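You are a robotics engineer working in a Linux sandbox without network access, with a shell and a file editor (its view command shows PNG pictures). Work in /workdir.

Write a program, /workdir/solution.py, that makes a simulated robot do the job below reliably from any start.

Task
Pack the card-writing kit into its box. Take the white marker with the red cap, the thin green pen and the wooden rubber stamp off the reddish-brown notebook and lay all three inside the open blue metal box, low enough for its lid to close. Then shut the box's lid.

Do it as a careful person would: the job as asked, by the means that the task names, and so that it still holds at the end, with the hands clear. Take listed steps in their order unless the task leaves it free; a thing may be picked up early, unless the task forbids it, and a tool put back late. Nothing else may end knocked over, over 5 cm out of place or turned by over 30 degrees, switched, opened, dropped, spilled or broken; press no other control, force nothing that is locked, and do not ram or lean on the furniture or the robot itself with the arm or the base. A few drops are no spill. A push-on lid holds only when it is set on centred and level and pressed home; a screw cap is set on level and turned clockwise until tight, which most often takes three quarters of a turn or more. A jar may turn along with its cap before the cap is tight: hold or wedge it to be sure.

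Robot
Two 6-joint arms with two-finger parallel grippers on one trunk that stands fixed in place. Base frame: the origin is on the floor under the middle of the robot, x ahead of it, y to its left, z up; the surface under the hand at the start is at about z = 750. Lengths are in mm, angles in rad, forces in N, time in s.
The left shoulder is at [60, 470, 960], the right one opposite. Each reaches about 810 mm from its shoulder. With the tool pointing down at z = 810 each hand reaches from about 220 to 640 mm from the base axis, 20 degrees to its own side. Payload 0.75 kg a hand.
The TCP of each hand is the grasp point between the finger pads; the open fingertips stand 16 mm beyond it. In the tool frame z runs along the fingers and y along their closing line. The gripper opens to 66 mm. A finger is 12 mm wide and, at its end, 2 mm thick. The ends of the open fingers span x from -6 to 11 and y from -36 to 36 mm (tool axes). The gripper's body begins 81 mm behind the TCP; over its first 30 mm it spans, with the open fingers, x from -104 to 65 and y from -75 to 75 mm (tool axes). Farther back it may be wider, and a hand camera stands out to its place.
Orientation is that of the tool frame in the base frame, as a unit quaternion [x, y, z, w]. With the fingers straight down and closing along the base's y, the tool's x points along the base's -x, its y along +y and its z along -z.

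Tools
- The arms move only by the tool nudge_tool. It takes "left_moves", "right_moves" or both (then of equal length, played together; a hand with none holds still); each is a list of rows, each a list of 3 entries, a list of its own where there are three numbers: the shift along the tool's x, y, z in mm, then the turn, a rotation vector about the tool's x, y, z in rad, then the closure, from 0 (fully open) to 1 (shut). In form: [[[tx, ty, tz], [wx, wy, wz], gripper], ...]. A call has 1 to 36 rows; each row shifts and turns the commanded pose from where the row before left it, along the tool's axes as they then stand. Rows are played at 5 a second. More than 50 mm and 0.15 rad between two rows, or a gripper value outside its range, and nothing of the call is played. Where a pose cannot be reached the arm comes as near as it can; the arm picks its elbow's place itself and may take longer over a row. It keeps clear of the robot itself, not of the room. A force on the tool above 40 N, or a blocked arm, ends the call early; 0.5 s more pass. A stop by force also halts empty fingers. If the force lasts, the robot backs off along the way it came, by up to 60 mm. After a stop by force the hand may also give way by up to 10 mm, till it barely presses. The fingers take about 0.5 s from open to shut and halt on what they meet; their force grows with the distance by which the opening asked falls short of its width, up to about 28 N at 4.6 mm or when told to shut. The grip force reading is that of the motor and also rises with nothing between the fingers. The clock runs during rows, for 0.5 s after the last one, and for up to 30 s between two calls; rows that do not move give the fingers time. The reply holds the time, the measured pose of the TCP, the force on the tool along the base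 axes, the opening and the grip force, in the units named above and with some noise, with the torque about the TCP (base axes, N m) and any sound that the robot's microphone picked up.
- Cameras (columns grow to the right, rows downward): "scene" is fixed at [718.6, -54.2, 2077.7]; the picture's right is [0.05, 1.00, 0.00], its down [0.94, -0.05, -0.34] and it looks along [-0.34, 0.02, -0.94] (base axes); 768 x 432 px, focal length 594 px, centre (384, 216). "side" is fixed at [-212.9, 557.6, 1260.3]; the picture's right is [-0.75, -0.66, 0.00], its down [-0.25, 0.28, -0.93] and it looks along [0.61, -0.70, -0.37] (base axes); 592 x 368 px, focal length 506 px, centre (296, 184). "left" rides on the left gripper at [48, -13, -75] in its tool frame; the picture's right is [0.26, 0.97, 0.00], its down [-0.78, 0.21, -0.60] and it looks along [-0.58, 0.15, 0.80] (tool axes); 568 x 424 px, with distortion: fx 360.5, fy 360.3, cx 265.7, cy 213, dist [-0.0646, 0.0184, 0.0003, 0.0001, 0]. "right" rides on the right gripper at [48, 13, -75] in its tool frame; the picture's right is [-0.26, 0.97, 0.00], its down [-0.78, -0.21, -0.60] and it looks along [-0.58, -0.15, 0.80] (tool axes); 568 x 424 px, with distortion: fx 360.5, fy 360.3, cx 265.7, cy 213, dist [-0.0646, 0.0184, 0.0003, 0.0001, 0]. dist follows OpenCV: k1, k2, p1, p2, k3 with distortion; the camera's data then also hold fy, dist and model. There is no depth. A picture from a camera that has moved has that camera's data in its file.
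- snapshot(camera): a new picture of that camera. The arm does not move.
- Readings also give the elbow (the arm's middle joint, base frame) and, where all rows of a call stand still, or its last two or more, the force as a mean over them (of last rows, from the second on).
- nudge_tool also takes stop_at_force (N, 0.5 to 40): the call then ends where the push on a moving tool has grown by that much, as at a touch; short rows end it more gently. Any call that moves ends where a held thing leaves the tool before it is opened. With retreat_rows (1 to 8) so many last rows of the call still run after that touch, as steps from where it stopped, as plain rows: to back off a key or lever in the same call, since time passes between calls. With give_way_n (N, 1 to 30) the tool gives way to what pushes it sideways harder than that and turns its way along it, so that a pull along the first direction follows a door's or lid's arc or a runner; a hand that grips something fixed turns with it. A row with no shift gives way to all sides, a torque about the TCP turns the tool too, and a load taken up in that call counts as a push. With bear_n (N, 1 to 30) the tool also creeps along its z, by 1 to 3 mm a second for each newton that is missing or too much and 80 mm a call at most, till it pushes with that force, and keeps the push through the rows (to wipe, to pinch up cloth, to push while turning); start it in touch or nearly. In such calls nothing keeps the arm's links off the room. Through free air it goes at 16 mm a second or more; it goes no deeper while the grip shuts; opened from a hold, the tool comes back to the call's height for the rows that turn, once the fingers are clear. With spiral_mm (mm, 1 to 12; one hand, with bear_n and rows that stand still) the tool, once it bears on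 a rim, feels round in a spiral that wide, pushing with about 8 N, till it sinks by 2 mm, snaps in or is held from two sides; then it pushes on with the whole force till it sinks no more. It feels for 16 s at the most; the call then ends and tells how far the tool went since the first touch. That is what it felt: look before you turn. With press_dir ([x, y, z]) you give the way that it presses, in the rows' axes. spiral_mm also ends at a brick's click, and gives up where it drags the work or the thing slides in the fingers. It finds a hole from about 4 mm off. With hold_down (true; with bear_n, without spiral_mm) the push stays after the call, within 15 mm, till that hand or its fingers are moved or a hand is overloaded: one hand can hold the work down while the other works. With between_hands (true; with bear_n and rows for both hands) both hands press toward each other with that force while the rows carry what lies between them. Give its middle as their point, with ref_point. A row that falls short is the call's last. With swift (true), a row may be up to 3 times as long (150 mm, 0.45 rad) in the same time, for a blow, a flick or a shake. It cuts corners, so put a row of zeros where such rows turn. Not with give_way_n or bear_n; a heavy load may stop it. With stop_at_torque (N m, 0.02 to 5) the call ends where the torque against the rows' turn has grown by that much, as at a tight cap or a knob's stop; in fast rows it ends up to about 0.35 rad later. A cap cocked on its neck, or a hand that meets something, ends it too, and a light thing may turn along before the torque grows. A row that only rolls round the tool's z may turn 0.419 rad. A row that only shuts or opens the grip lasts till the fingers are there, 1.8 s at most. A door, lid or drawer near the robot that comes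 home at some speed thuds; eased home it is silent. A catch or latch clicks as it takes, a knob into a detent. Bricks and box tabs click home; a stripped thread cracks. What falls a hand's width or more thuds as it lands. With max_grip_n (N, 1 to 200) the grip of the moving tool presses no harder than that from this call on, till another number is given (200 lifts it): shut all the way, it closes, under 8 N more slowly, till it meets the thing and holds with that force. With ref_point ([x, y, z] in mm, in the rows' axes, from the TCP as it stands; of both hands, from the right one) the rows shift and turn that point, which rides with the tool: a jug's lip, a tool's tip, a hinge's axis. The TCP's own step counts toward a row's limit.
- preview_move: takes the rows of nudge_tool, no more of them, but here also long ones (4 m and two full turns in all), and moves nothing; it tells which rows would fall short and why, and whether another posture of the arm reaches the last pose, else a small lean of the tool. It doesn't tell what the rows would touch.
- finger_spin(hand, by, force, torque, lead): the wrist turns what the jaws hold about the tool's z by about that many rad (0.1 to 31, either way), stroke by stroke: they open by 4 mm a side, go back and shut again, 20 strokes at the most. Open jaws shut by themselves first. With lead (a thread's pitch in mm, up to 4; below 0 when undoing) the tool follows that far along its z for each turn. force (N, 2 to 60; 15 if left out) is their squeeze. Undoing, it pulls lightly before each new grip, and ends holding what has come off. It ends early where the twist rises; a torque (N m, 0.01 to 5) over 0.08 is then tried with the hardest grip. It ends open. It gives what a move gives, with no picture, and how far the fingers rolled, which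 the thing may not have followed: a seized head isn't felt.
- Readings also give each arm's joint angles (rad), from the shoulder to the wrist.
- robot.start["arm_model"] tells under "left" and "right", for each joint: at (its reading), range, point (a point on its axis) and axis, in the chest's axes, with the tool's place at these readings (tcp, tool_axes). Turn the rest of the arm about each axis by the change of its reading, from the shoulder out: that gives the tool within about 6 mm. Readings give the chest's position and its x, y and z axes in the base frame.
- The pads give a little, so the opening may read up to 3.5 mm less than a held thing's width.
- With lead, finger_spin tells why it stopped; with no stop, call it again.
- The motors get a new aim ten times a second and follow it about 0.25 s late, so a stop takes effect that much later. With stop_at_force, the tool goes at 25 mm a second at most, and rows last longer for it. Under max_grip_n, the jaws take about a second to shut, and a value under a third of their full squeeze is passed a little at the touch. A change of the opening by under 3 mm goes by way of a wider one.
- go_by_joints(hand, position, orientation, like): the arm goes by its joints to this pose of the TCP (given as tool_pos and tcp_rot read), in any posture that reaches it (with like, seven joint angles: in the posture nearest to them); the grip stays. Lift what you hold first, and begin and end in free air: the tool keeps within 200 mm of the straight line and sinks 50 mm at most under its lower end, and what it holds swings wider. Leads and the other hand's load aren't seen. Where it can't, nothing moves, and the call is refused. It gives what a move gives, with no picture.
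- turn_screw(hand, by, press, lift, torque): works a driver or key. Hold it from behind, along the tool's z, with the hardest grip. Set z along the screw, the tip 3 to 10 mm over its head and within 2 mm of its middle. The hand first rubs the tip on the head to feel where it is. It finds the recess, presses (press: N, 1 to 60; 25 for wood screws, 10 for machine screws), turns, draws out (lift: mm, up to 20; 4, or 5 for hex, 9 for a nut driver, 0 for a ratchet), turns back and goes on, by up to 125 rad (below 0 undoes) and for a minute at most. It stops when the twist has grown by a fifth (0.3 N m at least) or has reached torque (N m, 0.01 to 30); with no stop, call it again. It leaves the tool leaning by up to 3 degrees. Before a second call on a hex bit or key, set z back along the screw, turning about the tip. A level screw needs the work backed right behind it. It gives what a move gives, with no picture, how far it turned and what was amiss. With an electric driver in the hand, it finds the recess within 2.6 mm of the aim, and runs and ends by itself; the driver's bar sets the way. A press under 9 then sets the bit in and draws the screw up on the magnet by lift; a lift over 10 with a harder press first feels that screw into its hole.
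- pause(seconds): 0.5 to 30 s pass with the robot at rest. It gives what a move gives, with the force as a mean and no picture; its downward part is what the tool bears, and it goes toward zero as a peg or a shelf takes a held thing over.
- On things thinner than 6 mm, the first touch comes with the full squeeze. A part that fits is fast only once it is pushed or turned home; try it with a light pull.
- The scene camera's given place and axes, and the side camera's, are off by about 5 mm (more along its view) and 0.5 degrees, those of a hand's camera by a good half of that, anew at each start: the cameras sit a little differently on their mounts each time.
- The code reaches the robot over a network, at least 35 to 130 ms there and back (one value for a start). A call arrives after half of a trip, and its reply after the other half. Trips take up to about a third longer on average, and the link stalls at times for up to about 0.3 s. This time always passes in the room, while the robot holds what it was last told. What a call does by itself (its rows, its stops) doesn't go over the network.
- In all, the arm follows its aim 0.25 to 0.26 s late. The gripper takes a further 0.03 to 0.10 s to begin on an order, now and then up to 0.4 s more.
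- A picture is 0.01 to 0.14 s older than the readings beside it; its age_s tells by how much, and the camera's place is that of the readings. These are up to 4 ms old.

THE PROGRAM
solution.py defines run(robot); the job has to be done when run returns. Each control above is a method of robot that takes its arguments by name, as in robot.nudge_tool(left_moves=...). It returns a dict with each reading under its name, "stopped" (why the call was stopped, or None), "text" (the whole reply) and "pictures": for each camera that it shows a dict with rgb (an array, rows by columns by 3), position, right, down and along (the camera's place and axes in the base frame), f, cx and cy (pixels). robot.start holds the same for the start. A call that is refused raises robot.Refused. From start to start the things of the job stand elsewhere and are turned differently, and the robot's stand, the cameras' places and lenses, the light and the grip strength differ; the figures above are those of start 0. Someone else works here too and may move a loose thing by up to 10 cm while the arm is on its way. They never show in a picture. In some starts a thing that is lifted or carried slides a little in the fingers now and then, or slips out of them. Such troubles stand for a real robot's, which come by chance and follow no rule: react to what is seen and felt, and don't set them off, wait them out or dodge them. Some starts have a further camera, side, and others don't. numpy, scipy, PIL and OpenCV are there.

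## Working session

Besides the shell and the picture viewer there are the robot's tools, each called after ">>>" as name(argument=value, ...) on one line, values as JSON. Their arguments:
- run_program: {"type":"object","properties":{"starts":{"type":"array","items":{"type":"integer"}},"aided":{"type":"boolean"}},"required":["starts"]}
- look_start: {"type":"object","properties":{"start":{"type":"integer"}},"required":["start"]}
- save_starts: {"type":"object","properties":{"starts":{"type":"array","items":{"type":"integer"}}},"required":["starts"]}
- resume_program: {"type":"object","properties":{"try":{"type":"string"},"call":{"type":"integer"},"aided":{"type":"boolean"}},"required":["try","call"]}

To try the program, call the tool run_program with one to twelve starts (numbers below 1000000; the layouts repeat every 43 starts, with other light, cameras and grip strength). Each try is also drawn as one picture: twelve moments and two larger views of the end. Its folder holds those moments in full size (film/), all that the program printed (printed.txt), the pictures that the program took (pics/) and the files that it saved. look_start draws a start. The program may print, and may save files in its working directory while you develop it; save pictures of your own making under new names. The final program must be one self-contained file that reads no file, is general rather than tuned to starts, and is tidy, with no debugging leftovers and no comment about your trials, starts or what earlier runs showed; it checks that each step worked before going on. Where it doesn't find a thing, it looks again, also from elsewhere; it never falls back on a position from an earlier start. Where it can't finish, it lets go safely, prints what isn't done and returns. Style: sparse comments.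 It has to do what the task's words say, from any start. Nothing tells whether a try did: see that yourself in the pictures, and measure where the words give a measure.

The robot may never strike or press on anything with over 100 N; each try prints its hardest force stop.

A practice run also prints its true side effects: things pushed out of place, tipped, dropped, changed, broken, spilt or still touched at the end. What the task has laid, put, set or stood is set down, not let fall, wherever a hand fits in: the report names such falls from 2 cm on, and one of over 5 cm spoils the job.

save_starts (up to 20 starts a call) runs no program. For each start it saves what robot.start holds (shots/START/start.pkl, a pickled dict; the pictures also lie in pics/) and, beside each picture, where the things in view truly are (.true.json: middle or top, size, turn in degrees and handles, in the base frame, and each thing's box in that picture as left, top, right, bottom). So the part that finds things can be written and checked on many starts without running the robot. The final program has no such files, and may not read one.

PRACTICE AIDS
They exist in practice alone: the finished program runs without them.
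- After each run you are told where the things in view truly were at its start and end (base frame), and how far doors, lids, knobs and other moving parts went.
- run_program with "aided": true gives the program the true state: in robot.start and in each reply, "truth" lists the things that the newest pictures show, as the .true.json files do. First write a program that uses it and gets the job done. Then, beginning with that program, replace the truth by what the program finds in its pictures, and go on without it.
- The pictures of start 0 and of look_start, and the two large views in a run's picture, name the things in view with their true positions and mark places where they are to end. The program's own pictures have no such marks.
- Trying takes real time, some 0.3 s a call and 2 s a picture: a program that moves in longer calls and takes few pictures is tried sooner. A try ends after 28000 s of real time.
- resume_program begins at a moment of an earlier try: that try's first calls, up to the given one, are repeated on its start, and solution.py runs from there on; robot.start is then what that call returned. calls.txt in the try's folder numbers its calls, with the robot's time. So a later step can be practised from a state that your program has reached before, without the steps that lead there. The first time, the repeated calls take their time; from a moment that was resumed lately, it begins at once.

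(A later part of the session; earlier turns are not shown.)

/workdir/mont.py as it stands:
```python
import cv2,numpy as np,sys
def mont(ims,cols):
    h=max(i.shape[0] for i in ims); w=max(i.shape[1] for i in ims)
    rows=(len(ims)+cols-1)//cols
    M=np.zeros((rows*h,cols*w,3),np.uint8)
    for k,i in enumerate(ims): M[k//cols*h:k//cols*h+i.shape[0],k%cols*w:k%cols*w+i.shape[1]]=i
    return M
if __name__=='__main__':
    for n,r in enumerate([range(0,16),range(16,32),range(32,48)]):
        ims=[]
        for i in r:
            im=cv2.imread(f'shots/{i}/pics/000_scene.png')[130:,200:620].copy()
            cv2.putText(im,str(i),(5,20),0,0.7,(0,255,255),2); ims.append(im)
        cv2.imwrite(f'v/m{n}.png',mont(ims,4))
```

```bash
cd /workdir && cp -r src src_v3 && cat lg.sh; for s in 3 9 21 22 12 25; do echo == $s; grep -E "TEXT|TROUBLE|PLAN|PASS|HOLD|LET GO|load" runs/013_start$s/log.txt | cut -c1-200; done
```

```text
#!/bin/bash
# lg.sh run lo hi [pattern to drop]
awk -v lo=$2 -v hi=$3 '{c=substr($2,2)+0; if(c>=lo&&c<=hi)print}' runs/$1/log.txt | grep -vE "${4:-^XXX}" | sed 's/  */ /g' | cut -c1-${W:-210}
== 3
  6.7 c5 PLAN marker left pick 13 (469 155 780) tilt0 yaw-91
 40.2 c25 HOLD left off [ 3.9 -5.3 -1.1  1.5  0.6  0.1]
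 76.5 c48 LET GO (417 -3 763) tilt1 yaw88
 89.2 c56 PLAN pen left pick 20 (409 152 780) tilt15 yaw-91
103.5 c61 TROUBLE the pen is not where it was
111.2 c65 PLAN pen left pick 4 (479 182 780) tilt0 yaw91
142.2 c82 HOLD left off [-3.4  2.1 -1.6 -1.1 -0.6  0. ]
144.8 c83 PASS left 19 (336 -40 887) tilt55 yaw0
157.6 c86 load pen moved in taker axes [-2.6 -2.8  9.3] [-1.4  2.5 -0.1] 0.92/0.52
165.5 c90 HOLD right off [-0.8  0.2 -0.   0.  -0.1 -0. ]
201.9 c114 LET GO (428 -78 763) tilt2 yaw69
215.1 c122 PLAN stamp left pick 26 (339 186 832) tilt0 yaw-90
233.4 c130 HOLD left off [1.3 0.4 2.  0.3 0.1 0.1]
235.9 c131 PASS left 25 (346 -12 906) tilt55 yaw0
246.4 c134 load stamp moved in taker axes [-0.2 -2.1 -0.8] [ 3.4 -1.   1.3] 0.51/0.44
255.3 c138 HOLD right off [-0.2  0.3  1.1  0.1  0.  -0. ]
293.2 c163 LET GO (480 -82 771) tilt88 yaw-33
305.3 c169 PLAN lid right 8 (621 -163 916) tilt60 yaw24 (456 -156 934) tilt60 yaw24
329.5 c174    TEXT None ['heard: click']
335.1 c177 PLAN press left (383 19 844) tilt0 yaw-92
== 9
  6.7 c5 PLAN marker left pick 14 (437 88 780) tilt0 yaw-91
 41.6 c26 HOLD left off [ 3.6 -2.4 -1.5  0.8  1.1 -0. ]
 44.1 c27 PASS left 24 (344 57 885) tilt55 yaw-0
 57.3 c30 load marker moved in taker axes [ 3.  -1.5  4.3] [-3.3 -1.1 -2. ] 0.95/0.37
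 65.6 c34 HOLD right off [-1.4  0.6 -0.6 -0.   0.1  0.2]
106.0 c57 LET GO (482 -123 770) tilt11 yaw-171
118.2 c65 PLAN pen left pick 20 (378 126 780) tilt15 yaw89
154.5 c85 HOLD left off [-4.9  0.5 -4.6 -0.9 -1.8  0.1]
156.9 c86 PASS left 20 (378 -22 888) tilt56 yaw13
165.4 c89 load pen moved in taker axes [4.3 3.  3.1] [ 3.5 -0.   2.5] 0.96/0.86
173.6 c93 HOLD right off [ 0.7 -0.7  0.4  0.   0.2  0.3]
205.0 c115 LET GO (416 -163 765) tilt2 yaw170
215.1 c123 PLAN stamp left pick 26 (305 88 832) tilt0 yaw-89
234.6 c131 HOLD left off [-0.1  0.6 -0.6 -0.1 -0.1  0. ]
237.1 c132 PASS left 23 (348 90 908) tilt55 yaw0
248.0 c135 load stamp moved in taker axes [ 3.3 -2.7  2.1] [-0.4  0.9  0.6] 0.62/0.44
257.5 c139 HOLD right off [ 0.7  1.4  0.6 -0.4 -0.2 -0.6]
299.3 c165 LET GO (528 -166 769) tilt88 yaw-51
309.9 c171 PLAN lid right 8 (552 -334 922) tilt20 yaw22 (527 -171 940) tilt20 yaw22
331.6 c176    TEXT None ['heard: click']
337.2 c179 PLAN press right (505 -91 844) tilt0 yaw9
== 21
  6.9 c5 PLAN marker left pick 12 (465 159 780) tilt0 yaw-90
 34.7 c18 HOLD left off [-2.1  2.5  0.1 -0.2 -0.1  0.2]
 65.5 c35 LET GO (458 -13 765) tilt12 yaw165
 78.8 c43 PLAN pen left pick 20 (405 224 782) tilt15 yaw-90
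111.0 c62 HOLD left off [ 1.9 -4.1 -5.4  1.4  0.9 -0.6]
142.8 c85 LET GO (443 -65 758) tilt12 yaw-34
154.3 c93 PLAN stamp left pick 26 (333 195 832) tilt0 yaw89
176.7 c101 HOLD left off [-0.   0.9 -0.7 -0.3  0.2  0.2]
179.3 c102 PASS left -3 (348 90 908) tilt55 yaw0
194.0 c105 load stamp moved in taker axes [ 2.2 -0.3 -3.6] [ 3.3 -0.9  1.3] 1.00/0.33
202.4 c109 HOLD right off [-2.2  1.3 -0.4 -0.1  0.  -0.4]
244.9 c134 LET GO (530 -48 771) tilt89 yaw14
260.7 c140 PLAN lid right 8 (368 -200 922) tilt20 yaw-2 (412 -41 940) tilt20 yaw-2
277.7 c145    TEXT None ['heard: click']
283.4 c148 PLAN press left (443 35 844) tilt0 yaw14
== 22
  6.8 c5 PLAN marker left pick 13 (475 90 780) tilt0 yaw89
 41.4 c23 HOLD left off [-1.1  4.4 -1.7 -0.9 -0.7 -0.1]
 44.0 c24 PASS left 24 (341 57 885) tilt55 yaw180
 57.0 c27 load marker moved in taker axes [-5.8  0.1  5.1] [ 1.5  1.9 -1.8] 0.98/0.43
 65.4 c31 HOLD right off [-0.9  0.9 -0.3 -0.1 -0.2 -0. ]
108.4 c56 LET GO (434 -173 766) tilt11 yaw107
118.8 c64 PLAN pen left pick 20 (415 123 780) tilt15 yaw90
153.0 c83 HOLD left off [-2.4  6.7 -4.6 -1.5 -1.5 -0.2]
155.4 c84 PASS left 22 (375 28 889) tilt56 yaw13
166.9 c87 load pen moved in taker axes [-1.5  4.9  6.1] [ 0.1 -1.4  0.5] 0.97/0.86
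175.7 c91 HOLD right off [ 0.   0.4  0.3  0.1 -0.3  0.1]
213.7 c114 LET GO (389 -122 767) tilt2 yaw89
226.4 c122 PLAN stamp left pick 26 (342 89 832) tilt0 yaw90
252.9 c130 HOLD left off [-1.3 -0.6  1.4 -0.2 -0.2 -0.1]
255.7 c131 PASS left 17 (349 -12 907) tilt55 yaw0
272.7 c134 load stamp moved in taker axes [1.9 3.5 4.8] [ 1.3 -0.2  0.2] 1.00/0.82
281.1 c138 HOLD right off [-3.5  1.8 -0.9 -0.1 -0.5 -0.5]
314.5 c160 LET GO (385 -236 771) tilt89 yaw168
327.7 c166 PLAN lid right 8 (239 -272 922) tilt20 yaw-59 (396 -222 940) tilt20 yaw-59
346.8 c171    TEXT None ['heard: click']
353.6 c174 PLAN press right (471 -187 844) tilt0 yaw-72
== 12
  6.8 c5 PLAN marker left pick 11 (429 159 780) tilt0 yaw91
 41.0 c23 HOLD left off [-5.1  4.5 -1.3 -1.5 -1.   0.1]
 43.5 c24    TEXT stopped in row 9 (left hand): the held thing left the tool; the commanded pose is now the measured one ['stopped in row 9 (left hand): the held thing left the tool; the commanded pos
 43.5 c24 TROUBLE the left arm stopped: stopped in row 9 (left hand): the held thing left the tool; the commanded pose is now the measured one
 44.7 c25 TROUBLE the marker slipped out
 44.7 c25 LET GO (423 127 845) tilt2 yaw-90
 53.3 c30 PLAN marker left pick 13 (427 163 780) tilt0 yaw88
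 85.4 c49 HOLD left off [-6.9  3.9 -1.6 -1.  -1.4  0.2]
 87.8 c50 PASS left 25 (267 23 885) tilt55 yaw155
100.1 c53 load marker moved in taker axes [-4.4  5.4  3.7] [ 1.   0.8 -1.6] 0.98/0.47
108.2 c57 HOLD right off [-0.6  1.3  0.6 -0.3 -0.4  0.1]
147.5 c78 LET GO (317 -120 768) tilt12 yaw114
157.6 c86 PLAN pen left pick 20 (368 160 782) tilt15 yaw-90
171.4 c91 TROUBLE the pen is not where it was
178.2 c95 PLAN pen left pick 24 (398 169 780) tilt0 yaw89
209.5 c112 HOLD left off [-0.2 -1.5 -2.3 -0.8 -0.3  0.2]
218.0 c114    TEXT stopped in row 9 (left hand): the held thing left the tool; the commanded pose is now the measured one ['stopped in row 9 (left hand): the held thing left the tool; the commanded po
218.0 c114 TROUBLE the left arm stopped: stopped in row 9 (left hand): the held thing left the tool; the commanded pose is now the measured one
219.2 c115 TROUBLE the pen slipped out
219.2 c115 LET GO (349 137 898) tilt9 yaw-118
224.0 c119 PLAN pen left pick 22 (388 205 780) tilt0 yaw-105
256.0 c138 HOLD left off [ 3.4 -5.6 -2.   1.9  0.1 -0.3]
292.6 c161 LET GO (348 -65 757) tilt12 yaw-66
303.7 c169 PLAN stamp left pick 26 (296 125 832) tilt0 yaw-88
325.8 c177 HOLD left off [ 2.   1.   0.8 -0.   0.1 -0.2]
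328.4 c178 PASS left 22 (361 85 907) tilt55 yaw155
349.6 c182 load stamp moved in taker axes [0.7 0.8 5.4] [-1.5 -1.7 -0.2] 0.89/0.91
357.8 c186 HOLD right off [-1.3  1.   0.4 -0.2 -0.   0.1]
405.8 c212 LET GO (390 -174 768) tilt89 yaw173
416.1 c218 PLAN lid right 8 (553 -141 907) tilt80 yaw-96 (402 -207 925) tilt80 yaw-96
439.0 c223    TEXT None ['heard: click']
446.8 c226 PLAN press left (269 -75 844) tilt0 yaw-66
== 25
  6.7 c5 PLAN marker left pick 13 (487 229 780) tilt0 yaw90
 40.0 c24 HOLD left off [-0.9  0.9 -1.6 -0.7 -0.5 -0.3]
 72.5 c46 LET GO (381 -16 762) tilt2 yaw-81
 85.5 c54 PLAN pen left pick 20 (428 233 780) tilt15 yaw90
117.1 c72 HOLD left off [-4.4  6.9 -4.  -1.6 -0.9 -0.4]
119.5 c73 PASS left 22 (377 78 888) tilt56 yaw13
131.0 c76 load pen moved in taker axes [3.5 4.7 2.5] [-1.4 -1.1  1.4] 0.94/0.82
139.3 c80 HOLD right off [-2.1  0.3  0.2 -0.1 -0.1  0. ]
176.4 c103 LET GO (426 -77 765) tilt2 yaw-81
186.6 c111 PLAN stamp left pick 26 (355 193 832) tilt0 yaw-89
206.8 c119 HOLD left off [ 0.   2.6 -0.4 -0.4  0.1  0.1]
209.4 c120 PASS left 25 (347 -10 908) tilt55 yaw0
220.2 c123 load stamp moved in taker axes [ 2.5 -2.3  2. ] [ 1.9 -2.4 -0.9] 0.62/0.42
229.3 c127 HOLD right off [-1.2  0.8  0.6 -0.1  0.  -0. ]
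271.5 c154 LET GO (473 -54 768) tilt89 yaw-2
285.3 c160 PLAN lid right 8 (628 -62 907) tilt80 yaw-93 (481 -137 925) tilt80 yaw-93
308.9 c165    TEXT None ['heard: click']
316.9 c168 PLAN press left (339 -14 844) tilt0 yaw-63
```

View /workdir/runs/013_start12/film.png

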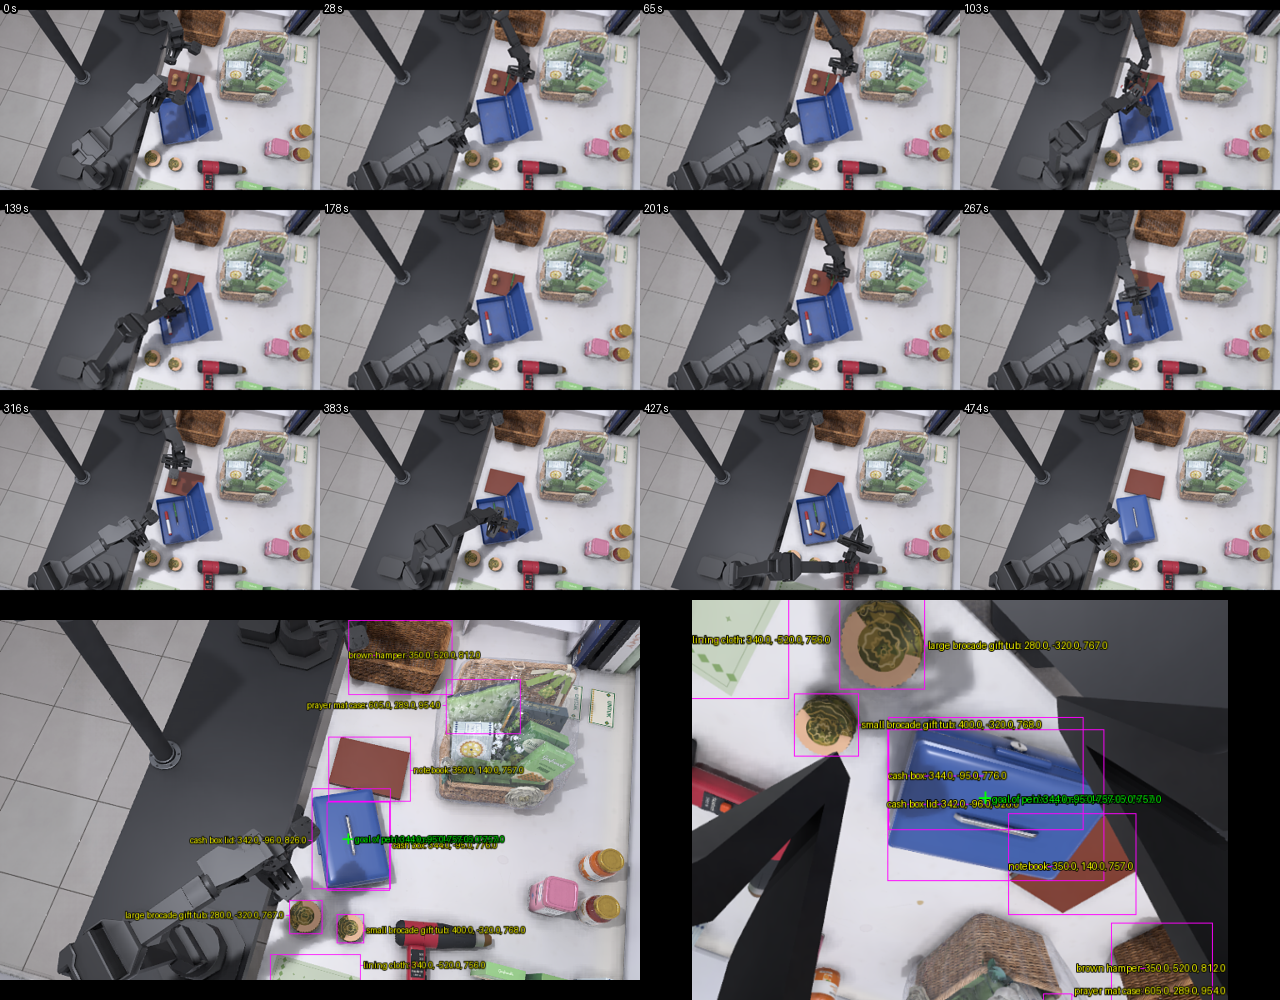

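```bash
cd /workdir && cat ov.py; python3 ov.py 013_start3:134-134 013_start9:135-135 013_start25:123-123 013_start22:134-134 013_start21:105-105 013_start12:182-182
```

```text
import glob,sys,cv2,re
from mont import mont
# ov.py run:lo-hi[s] ...
ims=[]
for a in sys.argv[1:]:
    d,r=a.split(':');sc=r.endswith('s');lo,hi=map(int,r.rstrip('s').split('-'))
    for f in sorted(glob.glob('runs/'+d+'/o*.jpg')):
        if lo<=int(re.findall(r'o(\d+)_',f)[-1])<=hi and (sc or 'scene' not in f):
            i=cv2.imread(f);ims.append(cv2.resize(i if i.shape[1]==568 else i[:,100:680],(426,318),interpolation=cv2.INTER_AREA))
cv2.imwrite('v/a.png',mont(ims,min(4,len(ims))));print(len(ims))
6
```

View /workdir/v/a.png

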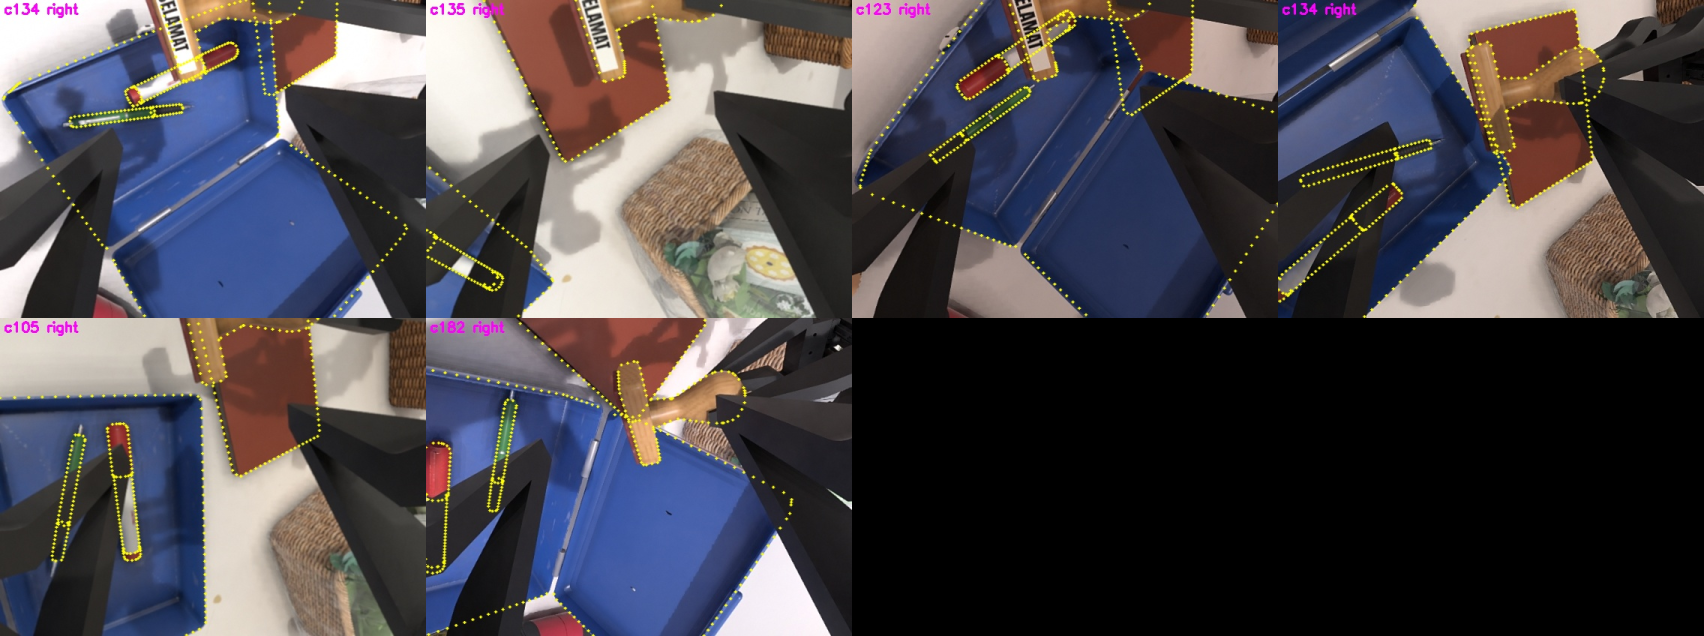

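```bash
cd /workdir && cat rs.py lib.py ed.py; ./lg.sh 011_start3 135 200 'follow|step|opening' | head -50; echo; ./lg.sh 011_start9 160 215 'follow|step|opening' | head -50
```

```text
from lib import *
def shots(run): return pickle.load(open(f'runs/{run}/shots.pkl','rb'))
def pic(s):
    p=dict(s['pic']);p['rgb']=cv2.imdecode(p['rgb'],1);return p
def restore(run,s,which=None):
    """A job in the state of this shot."""
    job=Job(Fake(dev.load(int(run.split('start')[1])%43)[0]));w=job.world;st=s[which] if which else s
    things={t.name:t for t in [w.box,w.notebook]+w.items}
    for n,T in st['poses'].items(): things[n].pose=T
    w.held={things[n] for n in st['held']};w.lid_angle=st['lid'];w.box.parts=box_parts(w.lid_angle)
    w.last_seen={things[n]:p for n,p in st['last_seen'].items()};w.keep_out=st['keep_out']
    for h,a in st['arms'].items():
        arm=job.rig.arms[h];vars(arm).update(a);arm.doubt=a['doubt'].copy()
        arm.load=a['load'] and things[a['load']];arm.grip=a['grip'] and Grip(*a['grip'])
    class R:
        def snapshot(self,camera): return {'pictures':{camera:pic(s)}}
    job.rig.robot=R()
    return job,things
def at(run,c): return [s for s in shots(run) if s['calls']==c][0]
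import glob
exec(compile(''.join(open(f).read() for f in sorted(glob.glob('/workdir/src/*.py'))),'all.py','exec'))
open('/workdir/all.py','w').write(''.join(open(f).read() for f in sorted(glob.glob('/workdir/src/*.py'))))
import dev,time,pickle
from mont import mont
np.set_printoptions(precision=1,suppress=True,linewidth=200)
NAMES={'box':'cash box','notebook':'notebook','marker':'marker pen','pen':'pen','stamp':'rubber stamp'}
def truepose(name,T):
    t=T[NAMES[name]];c=t['centre'];y=rad(t['yaw'])
    if name=='box':return shift(c[0],c[1],750)@turn('z',y)
    if name=='notebook':return shift(c[0],c[1],750)@turn('z',y+np.pi/2)
    if name=='stamp':return shift(c[0],c[1],764)@turn('z',np.pi/2)
    return shift(c[0],c[1],764+(9.2 if name=='marker' else 5.2))@turn('z',np.pi/2)
def paint(view,things,s=1):
    im=cv2.resize(view.rgb[...,::-1].astype(np.uint8),None,fx=s,fy=s,interpolation=cv2.INTER_CUBIC)
    for t in things:
        if t.pose is None: continue
        o=view.outline(t,t.pose)
        for u,v in (view.project(o[:,:3])+.5)*s-.5:
            if abs(u)<3000 and abs(v)<3000: cv2.circle(im,(int(u*16),int(v*16)),24,(0,255,255),-1,cv2.LINE_AA,4)
    return im
def mapim(view):
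    pal=np.array([(255,80,0),(40,60,130),(0,0,255),(230,230,230),(0,220,0),(0,190,240),(90,40,90)],np.float32)
    return np.clip(np.tensordot(view.maps[:7],pal,(0,0)),0,255).astype(np.uint8)
class Fake:
    def __init__(s,start): s.start=start
def truejob(i):
    s,T=dev.load(i);job=Job(Fake(s));w=job.world
    for t in [w.box,w.notebook]+w.items:t.pose=truepose(t.name,T)
    w.fence();return job,s,T
def describe(T):
    z=T[:3,2];x=-T[:3,0]
    return '(%4.0f %4.0f %4.0f) tilt%3.0f yaw%5.0f'%(*T[:3,3],np.degrees(np.arccos(-z[2])),np.degrees(np.arctan2(x[1],x[0])))
def sub(p,a,b):
    p='/workdir/src/'+p if '/' not in p and p!='devtail.py' else p
    s=open(p).read();assert s.count(a)==1,(p,a[:50],s.count(a));open(p,'w').write(s.replace(a,b))
def between(p,a,b,new):
    p='/workdir/src/'+p if '/' not in p and p!='devtail.py' else p
    s=open(p).read();i=s.index(a);j=s.index(b,i) if b else len(s);open(p,'w').write(s[:i]+new+s[j:])
248.8 c135 look right True (342 -15 902) tilt45 yaw-87 innov [-0.1 -0.2 -0.1 0. -0.1 -0. ] dq [-0.9 -0.2 0.3 1.3 0. 1.1] c [-5.7 -0.2 -1. -0.3 -0.1 -0. ] b 0.90/0.28 n 0.50/0.17 m 0.79/0.29 p 0.00/0.00
248.8 c135 load stamp moved in taker axes [-7.5 -4.2 11.8] [-1.4 -0. 2.4] 0.86/0.81
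259.8 c141 HOLD right off [-0.9 0. 0.5 -0.1 -0.3 0.1]
260.8 c142 TEXT stopped in row 2 (right hand): the held thing left the tool; the commanded pose is now the measured one ['stopped in row 2 (right hand): the held thing left the tool; the commanded pose is now t
260.8 c142 TROUBLE the left arm stopped: stopped in row 2 (right hand): the held thing left the tool; the commanded pose is now the measured one
261.9 c143 TEXT None ['heard: thud, thud']
261.9 c143 TROUBLE the stamp slipped out
261.9 c143 LET GO (322 -5 848) tilt61 yaw1
274.0 c147 survey lid 105 b (444 -42 750) tilt0 yaw88 0.92/1.00 | n (398 191 750) tilt0 yaw179 0.74/1.00 | m (413 -8 761) tilt0 yaw-91 0.97/1.00 | p (430 -75 757) tilt0 yaw71 0.96/1.00
274.0 c147 truth b (447 -40 776) -92.0 | l (577 -45 884) None | n (400 190 757) -90.0 | m (417 -3 764) -91.0 | p (435 -70 760) 70.0 | s (338 -157 16) 108.0
274.0 c148 look left True (213 301 1073) tilt1 yaw-55 innov [-0.2 0.3 0.2 -0.1 -0.2 -0. ] dq [-1.1 -0.2 0.3 2.7 -0.6 0.6] c [-0.7 -1.1 -2.8 0.2 -0.4 -0.1] b 0.87/0.74 n 0.97/1.00 m 0.86/1.00 p 0.84/0.99
274.0 c149 look right True (211 -298 1067) tilt1 yaw57 innov [-0.8 -0.1 -0.6 0.1 0.1 -0.1] dq [-0.9 -0.3 0.3 1.3 0. 1. ] c [-6.6 0.1 -1.7 -0.1 0. -0. ] b 0.90/0.76 n 0.90/0.70 m 0.72/1.00 p 0.68/1.00
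274.0 c150 survey lid 105 b (444 -42 750) tilt0 yaw88 0.92/1.00 | n (398 191 750) tilt0 yaw179 0.77/1.00 | m (413 -8 761) tilt0 yaw-91 0.97/1.00 | p (430 -75 757) tilt0 yaw71 0.96/1.00
274.0 c150 truth b (447 -40 776) -92.0 | l (577 -45 884) None | n (400 190 757) -90.0 | m (417 -3 764) -91.0 | p (435 -70 760) 70.0 | s (338 -157 16) 108.0
281.5 c152 look left True (237 18 1003) tilt1 yaw-0 innov [-2.4 0. 0.1 0.2 0.2 -0. ] dq [-1.3 -0.1 0.2 2.5 -0.7 0.5] c [-1.6 0.2 -2.2 0.4 -0.2 -0.1] b 0.93/0.39 n 0.98/0.78 m 0.88/1.00 p 0.81/0.66
281.5 c152 stamp None
288.0 c155 look right True (293 -52 998) tilt0 yaw71 innov [-0.5 -0.6 0.3 -0. -0. 0. ] dq [-0.9 -0.3 0.3 1.3 0. 1. ] c [-6.8 -0.6 -1.4 -0.2 -0. -0. ] b 0.90/0.38 n 0.95/0.88 m 0.86/0.98 p 0.88/1.00
288.0 c155 stamp None
294.3 c158 look left True (292 94 1001) tilt0 yaw-70 innov [ 0.7 0.5 0.8 0. -0. 0.1] dq [-1.3 -0.1 0.2 2.5 -0.7 0.5] c [-1. 0.8 -1.4 0.5 -0.2 -0. ] b 0.92/0.56 n 1.00/0.42 m 0.90/1.00 p 0.92/1.00
294.3 c158 stamp None
302.2 c161 look right True (419 -65 991) tilt1 yaw141 innov [ 0.7 0.3 -1. 0. -0.2 0. ] dq [-0.9 -0.3 0.3 1.4 0. 1.1] c [-5.9 -0.5 -2.5 -0.2 -0.2 -0. ] b 0.99/0.34 n 0.86/0.61 m 0.90/0.99 p 0.94/0.65
302.2 c161 stamp None
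310.5 c164 look left True (384 69 1000) tilt0 yaw-140 innov [ 0.6 -1.2 -0.1 0.1 -0.1 0.1] dq [-1.3 -0.2 0.3 2.5 -0.8 0.5] c [-0.3 -0.3 -1.3 0.6 -0.3 0.1] b 0.99/0.32 n 1.00/0.13 m 0.94/0.98 p 0.95/0.79 s 0.48/1
310.5 c164 stamp (336 -244 786) tilt69 yaw-124
310.5 c164 PLAN stamp right pick 23 (320 -267 776) tilt6 yaw56
320.0 c167 survey lid 105 b (444 -42 750) tilt0 yaw88 0.91/1.00 | n (398 191 750) tilt0 yaw179 0.73/1.00 | m (413 -8 761) tilt0 yaw-91 0.96/1.00 | p (431 -75 757) tilt0 yaw71 0.96/1.00 | s (346 -269 750) tilt0 
320.0 c167 truth b (447 -40 776) -92.0 | l (577 -45 884) None | n (400 190 757) -90.0 | m (417 -3 764) -91.0 | p (435 -70 760) 70.0 | s (338 -157 16) 108.0
320.0 c168 look right True (315 -264 855) tilt6 yaw56 innov [-1.2 0.5 0.6 -0.2 -0.1 0.1] dq [-1. -0.3 0.3 1.3 -0. 1. ] c [-7.3 0.6 -1.8 -0.3 -0.2 0.1] b 0.91/0.31 n 0.40/0.02 m 0.79/0.64 p 0.70/1.00 s 0.49/0.51
320.0 c168 stamp (315 -296 750) tilt0 yaw13
320.0 c168 TROUBLE the stamp is not where it was
329.5 c171 survey lid 105 b (444 -42 750) tilt0 yaw88 0.92/1.00 | n (398 191 750) tilt0 yaw179 0.78/1.00 | m (413 -8 761) tilt0 yaw-92 0.97/1.00 | p (431 -75 757) tilt0 yaw70 0.95/1.00 | s (343 -273 750) tilt0 
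329.5 c171 truth b (447 -40 776) -92.0 | l (577 -45 884) None | n (400 190 757) -90.0 | m (417 -3 764) -91.0 | p (435 -70 760) 70.0 | s (338 -157 16) 108.0
329.5 c172 look left True (212 302 1069) tilt1 yaw-55 innov [-0.4 0.3 -0.2 -0.1 -0. -0.1] dq [-1.3 -0.2 0.3 2.5 -0.8 0.5] c [-0.7 -0. -1.6 0.5 -0.4 0. ] b 0.87/0.72 n 0.96/0.97 m 0.84/1.00 p 0.81/0.99 s 0.23/0.
329.5 c173 look right True (215 -303 1072) tilt1 yaw55 innov [-0.5 0.6 0.7 0.3 -0.2 -0. ] dq [-1. -0.2 0.2 1.3 0. 1. ] c [-8.2 1. -1.4 0. -0.4 0.1] b 0.90/0.82 n 0.88/0.48 m 0.74/1.00 p 0.68/1.00 s 0.35/1.00
329.5 c173 PLAN stamp right pick 26 (344 -271 815) tilt0 yaw83
339.1 c175 survey lid 105 b (444 -42 750) tilt0 yaw88 0.91/1.00 | n (398 191 750) tilt0 yaw179 0.73/1.00 | m (413 -8 761) tilt0 yaw-91 0.97/1.00 | p (430 -75 757) tilt0 yaw71 0.95/1.00 | s (449 -267 750) tilt0 
339.1 c175 truth b (447 -40 776) -92.0 | l (577 -45 884) None | n (400 190 757) -90.0 | m (417 -3 764) -91.0 | p (435 -70 760) 70.0 | s (338 -157 16) 108.0
339.1 c176 look right True (345 -270 895) tilt0 yaw84 innov [ 0.1 -0.8 -1.1 -0.1 -0. -0.1] dq [-1.1 -0.2 0.1 1.3 0. 1. ] c [-8.5 0.2 -2.5 -0.2 -0.4 0.1] b 0.98/0.47 n 0.85/0.24 m 0.74/1.00 p 0.78/1.00
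339.1 c176 stamp None
339.1 c176 TROUBLE the stamp is not where it was
346.0 c178 survey lid 105 b (444 -42 750) tilt0 yaw88 0.92/1.00 | n (398 191 750) tilt0 yaw179 0.74/1.00 | m (413 -8 761) tilt0 yaw-92 0.97/1.00 | p (430 -75 757) tilt0 yaw71 0.96/1.00 | s (343 -273 750) tilt0 
346.0 c178 truth b (447 -40 776) -92.0 | l (577 -45 884) None | n (400 190 757) -90.0 | m (417 -3 764) -91.0 | p (435 -70 760) 70.0 | s (338 -157 16) 108.0
346.0 c179 look left True (212 302 1069) tilt1 yaw-55 innov [ 0.2 0.3 -0.2 -0.1 -0.1 -0.1] dq [-1.3 -0.2 0.3 2.5 -0.8 0.5] c [-0.4 0.3 -1.7 0.5 -0.4 -0. ] b 0.88/0.73 n 0.96/0.98 m 0.84/1.00 p 0.86/1.00 s 0.22/
346.0 c180 look right True (213 -300 1074) tilt1 yaw55 innov [-1.1 0.2 0.8 0.2 -0.2 0. ] dq [-1.1 -0.1 0.1 1.3 0. 1. ] c [-9.9 0.2 -2. 0. -0.6 0.2] b 0.90/0.82 n 0.89/0.52 m 0.74/1.00 p 0.65/1.00 s 0.37/1.00
346.0 c180 PLAN stamp right pick 24 (343 -271 815) tilt0 yaw83
355.8 c182 survey lid 105 b (444 -42 750) tilt0 yaw88 0.92/1.00 | n (398 191 750) tilt0 yaw179 0.73/1.00 | m (414 -8 761) tilt0 yaw-91 0.96/1.00 | p (430 -75 757) tilt0 yaw71 0.96/1.00 | s (448 -270 750) tilt0 
355.8 c182 truth b (447 -40 776) -92.0 | l (577 -45 884) None | n (400 190 757) -90.0 | m (417 -3 764) -91.0 | p (435 -70 760) 70.0 | s (338 -157 16) 108.0
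355.8 c183 look right True (342 -270 893) tilt0 yaw83 innov [ 0.4 -1.1 -1.1 -0.1 -0. 0.1] dq [-1.1 -0.1 -0. 1.3 0. 1. ] c [-9.8 -1. -3.1 -0.1 -0.6 0.2] b 1.00/0.45 n 0.82/0.24 m 0.75/1.00 p 0.79/1.00 s 0.37/1.0
355.8 c183 stamp (337 -269 750) tilt0 yaw2
355.8 c183 TROUBLE the stamp is not where it was

304.6 c163 HOLD right off [-1. -2.1 1.3 0.5 0. 0.1]
305.5 c164 TEXT stopped in row 2 (right hand): the held thing left the tool; the commanded pose is now the measured one ['stopped in row 2 (right hand): the held thing left the tool; the commanded pose is now t
305.5 c164 TROUBLE the left arm stopped: stopped in row 2 (right hand): the held thing left the tool; the commanded pose is now the measured one
306.7 c165 TROUBLE the stamp slipped out
306.7 c165 LET GO (327 35 855) tilt57 yaw2
323.8 c170 survey lid 105 b (456 -162 750) tilt0 yaw8 0.95/1.00 | n (367 93 750) tilt0 yaw-1 0.82/1.00 | m (411 -138 761) tilt0 yaw9 0.99/1.00 | p (476 -164 757) tilt0 yaw-153 0.94/1.00 | s (280 134 764) tilt0 
323.8 c170 truth b (442 -162 776) -171.0 | l (463 -290 884) None | n (350 90 757) -90.0 | m (399 -139 764) 10.0 | p (463 -163 758) -153.0 | s (273 132 787) 137.0
323.8 c171 look left True (214 301 1073) tilt1 yaw-55 innov [ 0.2 -0.6 -0.1 0.2 -0.1 -0. ] dq [-1.5 0.3 -0.1 5. -3.3 -0.9] c [ 5.4 -1.6 -1. 0.3 -0.2 0.3] b 0.95/0.67 n 0.94/0.98 m 0.86/1.00 p 0.82/0.99 s 0.26/1
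323.8 c172 look right True (211 -301 1069) tilt0 yaw56 innov [-0.5 -1.4 -0.5 -0.1 0.2 -0.1] dq [-0.6 -0.2 -0.8 1.1 0.2 -3.1] c [ 9.7 1. -2.6 -0.2 0.2 -0.5] b 0.95/0.68 n 0.80/0.75 m 0.78/1.00 p 0.85/0.94 s -0.1
323.8 c172 PLAN stamp left pick 26 (282 132 829) tilt0 yaw-50
336.0 c174 survey lid 105 b (456 -162 750) tilt0 yaw8 0.95/1.00 | n (368 93 750) tilt0 yaw-1 0.87/0.67 | m (411 -138 761) tilt0 yaw9 0.99/1.00 | p (476 -163 757) tilt0 yaw-152 0.94/1.00 | s (280 134 764) tilt0 
336.0 c174 truth b (442 -162 776) -171.0 | l (463 -290 884) None | n (350 90 757) -90.0 | m (399 -139 764) 10.0 | p (463 -163 758) -153.0 | s (273 132 787) 137.0
336.0 c175 look left True (281 131 908) tilt0 yaw-50 innov [-0.2 -0.2 -0.6 0.2 -0. -0. ] dq [-1.5 0.4 -0.2 5. -3.3 -0.9] c [ 5.2 -1.7 -1.4 0.5 -0.3 0.2] b 0.99/0.29 n 0.94/0.71 m 0.42/0.77 p 0.84/0.99 s 0.89/0.
336.0 c175 stamp (316 111 800) tilt69 yaw137
336.0 c175 TROUBLE the stamp is not where it was
342.1 c177 survey lid 105 b (456 -162 750) tilt0 yaw8 0.95/1.00 | n (367 93 750) tilt0 yaw-0 0.83/1.00 | m (411 -138 761) tilt0 yaw9 0.99/1.00 | p (476 -164 757) tilt0 yaw-153 0.93/1.00 | s (282 132 764) tilt0 
342.1 c177 truth b (442 -162 776) -171.0 | l (463 -290 884) None | n (350 90 757) -90.0 | m (399 -139 764) 10.0 | p (463 -163 758) -153.0 | s (273 132 787) 137.0
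342.1 c178 look left True (214 301 1070) tilt1 yaw-55 innov [ 0.1 -0.3 -0. -0. -0.1 0. ] dq [-1.5 0.4 -0.1 5. -3.3 -0.9] c [ 5.3 -2. -1.4 0.5 -0.4 0.3] b 0.95/0.67 n 0.93/0.98 m 0.82/1.00 p 0.79/1.00 s 0.27/1.0
342.1 c179 look right True (210 -303 1068) tilt0 yaw56 innov [-0.1 -0.2 0.2 0.2 0. 0. ] dq [-0.6 -0.2 -0.8 1.1 0.2 -3.2] c [ 9.7 0.8 -2.4 -0. 0.2 -0.5] b 0.96/0.69 n 0.78/0.75 m 0.80/1.00 p 0.84/0.95 s -0.14/0.
342.1 c179 PLAN stamp left pick 25 (284 130 829) tilt0 yaw-48
354.1 c181 survey lid 105 b (456 -162 750) tilt0 yaw8 0.95/1.00 | n (368 93 750) tilt0 yaw-0 0.88/0.64 | m (412 -138 761) tilt0 yaw9 0.99/1.00 | p (476 -163 757) tilt0 yaw-152 0.94/1.00 | s (282 132 764) tilt0 
354.1 c181 truth b (442 -162 776) -171.0 | l (463 -290 884) None | n (350 90 757) -90.0 | m (399 -139 764) 10.0 | p (463 -163 758) -153.0 | s (273 132 787) 137.0
354.1 c182 look left True (285 131 911) tilt1 yaw-48 innov [ 0. -0.6 0.1 0.2 -0. -0.1] dq [-1.5 0.4 -0.2 5. -3.3 -1. ] c [ 5.3 -2.5 -1.2 0.6 -0.4 0.1] b 0.98/0.28 n 0.95/0.68 m 0.52/0.68 p 0.80/1.00 s 0.90/0.92
354.1 c182 stamp (317 111 800) tilt69 yaw138
354.1 c182 TROUBLE the stamp is not where it was
360.1 c184 survey lid 105 b (456 -162 750) tilt0 yaw9 0.95/1.00 | n (367 93 750) tilt0 yaw-1 0.82/1.00 | m (411 -138 761) tilt0 yaw9 0.99/1.00 | p (476 -164 757) tilt0 yaw-153 0.93/1.00 | s (280 134 764) tilt0 
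360.1 c184 truth b (442 -162 776) -171.0 | l (463 -290 884) None | n (350 90 757) -90.0 | m (399 -139 764) 10.0 | p (463 -163 758) -153.0 | s (273 132 787) 137.0
360.1 c185 look left True (215 305 1070) tilt0 yaw-55 innov [-0. 0. -0.1 -0. -0.1 0.1] dq [-1.5 0.4 -0.2 5. -3.3 -1. ] c [ 5.2 -2.5 -1.3 0.6 -0.4 0.3] b 0.94/0.67 n 0.93/0.99 m 0.87/1.00 p 0.81/1.00 s 0.24/1.00
360.1 c186 look right True (210 -304 1069) tilt0 yaw56 innov [ 0. -0.2 -0. 0.1 -0.1 0. ] dq [-0.6 -0.2 -0.8 1.1 0.2 -3.1] c [ 9.7 0.7 -2.5 0.1 0.2 -0.5] b 0.96/0.68 n 0.80/0.76 m 0.79/1.00 p 0.82/0.94 s -0.18/0
360.1 c186 PLAN stamp left pick 24 (281 132 829) tilt0 yaw-50
372.6 c188 survey lid 105 b (456 -162 750) tilt0 yaw8 0.95/1.00 | n (368 93 750) tilt0 yaw-0 0.85/0.69 | m (411 -138 761) tilt0 yaw9 0.99/1.00 | p (476 -164 757) tilt0 yaw-153 0.93/1.00 | s (280 134 764) tilt0 
372.6 c188 truth b (442 -162 776) -171.0 | l (463 -290 884) None | n (350 90 757) -90.0 | m (399 -139 764) 10.0 | p (463 -163 758) -153.0 | s (273 132 787) 137.0
372.6 c189 look left True (280 132 906) tilt0 yaw-51 innov [-0.2 0.4 -0.3 -0. -0.1 -0.1] dq [-1.5 0.4 -0.1 5.1 -3.3 -0.9] c [ 4.9 -2.2 -1.5 0.5 -0.5 0.2] b 0.97/0.27 n 0.93/0.69 m 0.28/0.77 p 0.84/1.00 s 0.81/1
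372.6 c189 stamp (320 107 800) tilt69 yaw136
372.6 c189 TROUBLE the stamp is not where it was
378.5 c191 survey lid 105 b (456 -162 750) tilt0 yaw8 0.95/1.00 | n (367 93 750) tilt0 yaw-0 0.84/1.00 | m (412 -138 761) tilt0 yaw9 0.98/1.00 | p (476 -163 757) tilt0 yaw-152 0.94/1.00 | s (279 133 764) tilt0 
378.5 c191 truth b (442 -162 776) -171.0 | l (463 -290 884) None | n (350 90 757) -90.0 | m (399 -139 764) 10.0 | p (463 -163 758) -153.0 | s (273 132 787) 137.0
378.5 c192 look left True (212 298 1069) tilt1 yaw-55 innov [-0.3 -0.1 -0.1 -0. 0.1 0.1] dq [-1.5 0.4 -0.1 5.1 -3.3 -0.9] c [ 4.6 -2.5 -1.5 0.5 -0.4 0.2] b 0.94/0.66 n 0.93/0.98 m 0.86/1.00 p 0.78/0.99 s 0.21/1
378.5 c193 look right True (210 -304 1069) tilt0 yaw56 innov [ 0.1 -0.1 -0.2 -0. 0. 0. ] dq [-0.5 -0.2 -0.8 1.1 0.2 -3.2] c [ 9.8 0.5 -2.6 0.1 0.2 -0.5] b 0.96/0.69 n 0.78/0.76 m 0.80/1.00 p 0.81/0.95 s -0.20/0
378.5 c193 PLAN stamp left pick 25 (281 131 829) tilt0 yaw-48
390.9 c195 survey lid 105 b (456 -162 750) tilt0 yaw8 0.95/1.00 | n (368 93 750) tilt0 yaw-0 0.87/0.66 | m (412 -138 761) tilt0 yaw9 0.99/1.00 | p (476 -163 757) tilt0 yaw-152 0.94/1.00 | s (279 133 764) tilt0 
390.9 c195 truth b (442 -162 776) -171.0 | l (463 -290 884) None | n (350 90 757) -90.0 | m (399 -139 764) 10.0 | p (463 -163 758) -153.0 | s (273 132 787) 137.0
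390.9 c196 look left True (278 133 907) tilt0 yaw-48 innov [-0.5 -0.2 -0.2 -0. -0.1 -0. ] dq [-1.5 0.4 -0.1 5.1 -3.3 -0.9] c [ 4. -2.8 -1.7 0.5 -0.5 0.2] b 0.97/0.28 n 0.91/0.70 m 0.30/0.68 p 0.85/1.00 s 0.81/1
390.9 c196 stamp (319 108 800) tilt69 yaw137
390.9 c196 TROUBLE the stamp is not where it was
396.7 c198 survey lid 105 b (456 -162 750) tilt0 yaw8 0.96/1.00 | n (367 93 750) tilt0 yaw-0 0.82/1.00 | m (412 -138 761) tilt0 yaw9 0.99/1.00 | p (476 -164 757) tilt0 yaw-153 0.92/1.00 | s (281 135 764) tilt0 
396.7 c198 truth b (442 -162 776) -171.0 | l (463 -290 884) None | n (350 90 757) -90.0 | m (399 -139 764) 10.0 | p (463 -163 758) -153.0 | s (273 132 787) 137.0
396.7 c199 look left True (214 300 1068) tilt0 yaw-55 innov [ 0.2 -0.3 0. -0. 0. 0.1] dq [-1.5 0.4 -0.1 5.1 -3.3 -0.9] c [ 4.2 -3.1 -1.6 0.4 -0.4 0.3] b 0.94/0.67 n 0.94/0.99 m 0.87/1.00 p 0.78/0.97 s 0.25/1.00
396.7 c200 look right True (210 -304 1069) tilt0 yaw56 innov [ 0. -0.1 -0.2 -0. 0. 0. ] dq [-0.5 -0.2 -0.8 1.1 0.2 -3.2] c [ 9.9 0.4 -2.8 0.1 0.2 -0.5] b 0.96/0.69 n 0.81/0.76 m 0.79/1.00 p 0.84/0.94 s -0.15/0.
396.7 c200 PLAN stamp left pick 22 (283 133 829) tilt0 yaw-46
```

```bash
cd /workdir && cat > st1.py <<'E'
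import glob,re,sys,numpy as np,collections
D=collections.defaultdict(list)
for pat in sys.argv[1:]:
  for f in glob.glob(f'runs/{pat}/log.txt'):
    for l in open(f):
        if ' survey ' in l:
            for k,z,s,v in re.findall(r'(\w) \(\S+ \S+ (\S+)\) tilt\S+ yaw\S+ (\S+)/(\S+)',l):
                if float(v)>.3:D['scene',k,'box' if k in 'mps' and (float(z)<763 or (k=='s' and float(z)>765)) else ''].append(float(s))
        elif ' look ' in l:
            z=float(re.findall(r'\(\S+ \S+ (\S+)\)',l)[0])
            for k,s,v in re.findall(r' ([bnmps]) (-?\d\.\d\d)/(\d\.\d\d)',l):
                if float(v)>.3:D['far' if z>1000 else 'near',k,''].append(float(s))
for k in sorted(D): print(k,len(D[k]),np.percentile(D[k],[0,3,10,50,90]).round(2))
E
python3 st1.py '013*'
```

```text
('far', 'b', '') 44 [0.73 0.76 0.79 0.91 0.98]
('far', 'm', '') 44 [0.42 0.48 0.6  0.76 0.92]
('far', 'n', '') 38 [0.68 0.69 0.73 0.9  0.97]
('far', 'p', '') 43 [0.   0.61 0.76 0.87 0.9 ]
('far', 's', '') 42 [0.85 0.91 0.92 0.95 0.97]
('near', 'b', '') 26 [0.55 0.71 0.82 0.93 0.99]
('near', 'm', '') 48 [0.38 0.49 0.59 0.86 0.98]
('near', 'n', '') 46 [0.63 0.66 0.74 0.88 0.98]
('near', 'p', '') 59 [0.62 0.7  0.79 0.91 0.96]
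('near', 's', '') 43 [0.62 0.8  0.89 0.98 1.  ]
('scene', 'b', '') 104 [0.84 0.87 0.88 0.95 0.99]
('scene', 'm', '') 14 [0.75 0.76 0.79 0.89 0.94]
('scene', 'm', 'box') 64 [0.78 0.82 0.9  0.93 0.97]
('scene', 'n', '') 104 [0.6  0.72 0.77 0.94 1.  ]
('scene', 'p', '') 40 [0.85 0.89 0.92 0.94 0.96]
('scene', 'p', 'box') 30 [0.81 0.82 0.83 0.9  0.93]
('scene', 's', '') 61 [0.88 0.95 0.99 1.   1.  ]
('scene', 's', 'box') 12 [0.17 0.17 0.19 0.6  0.89]
```

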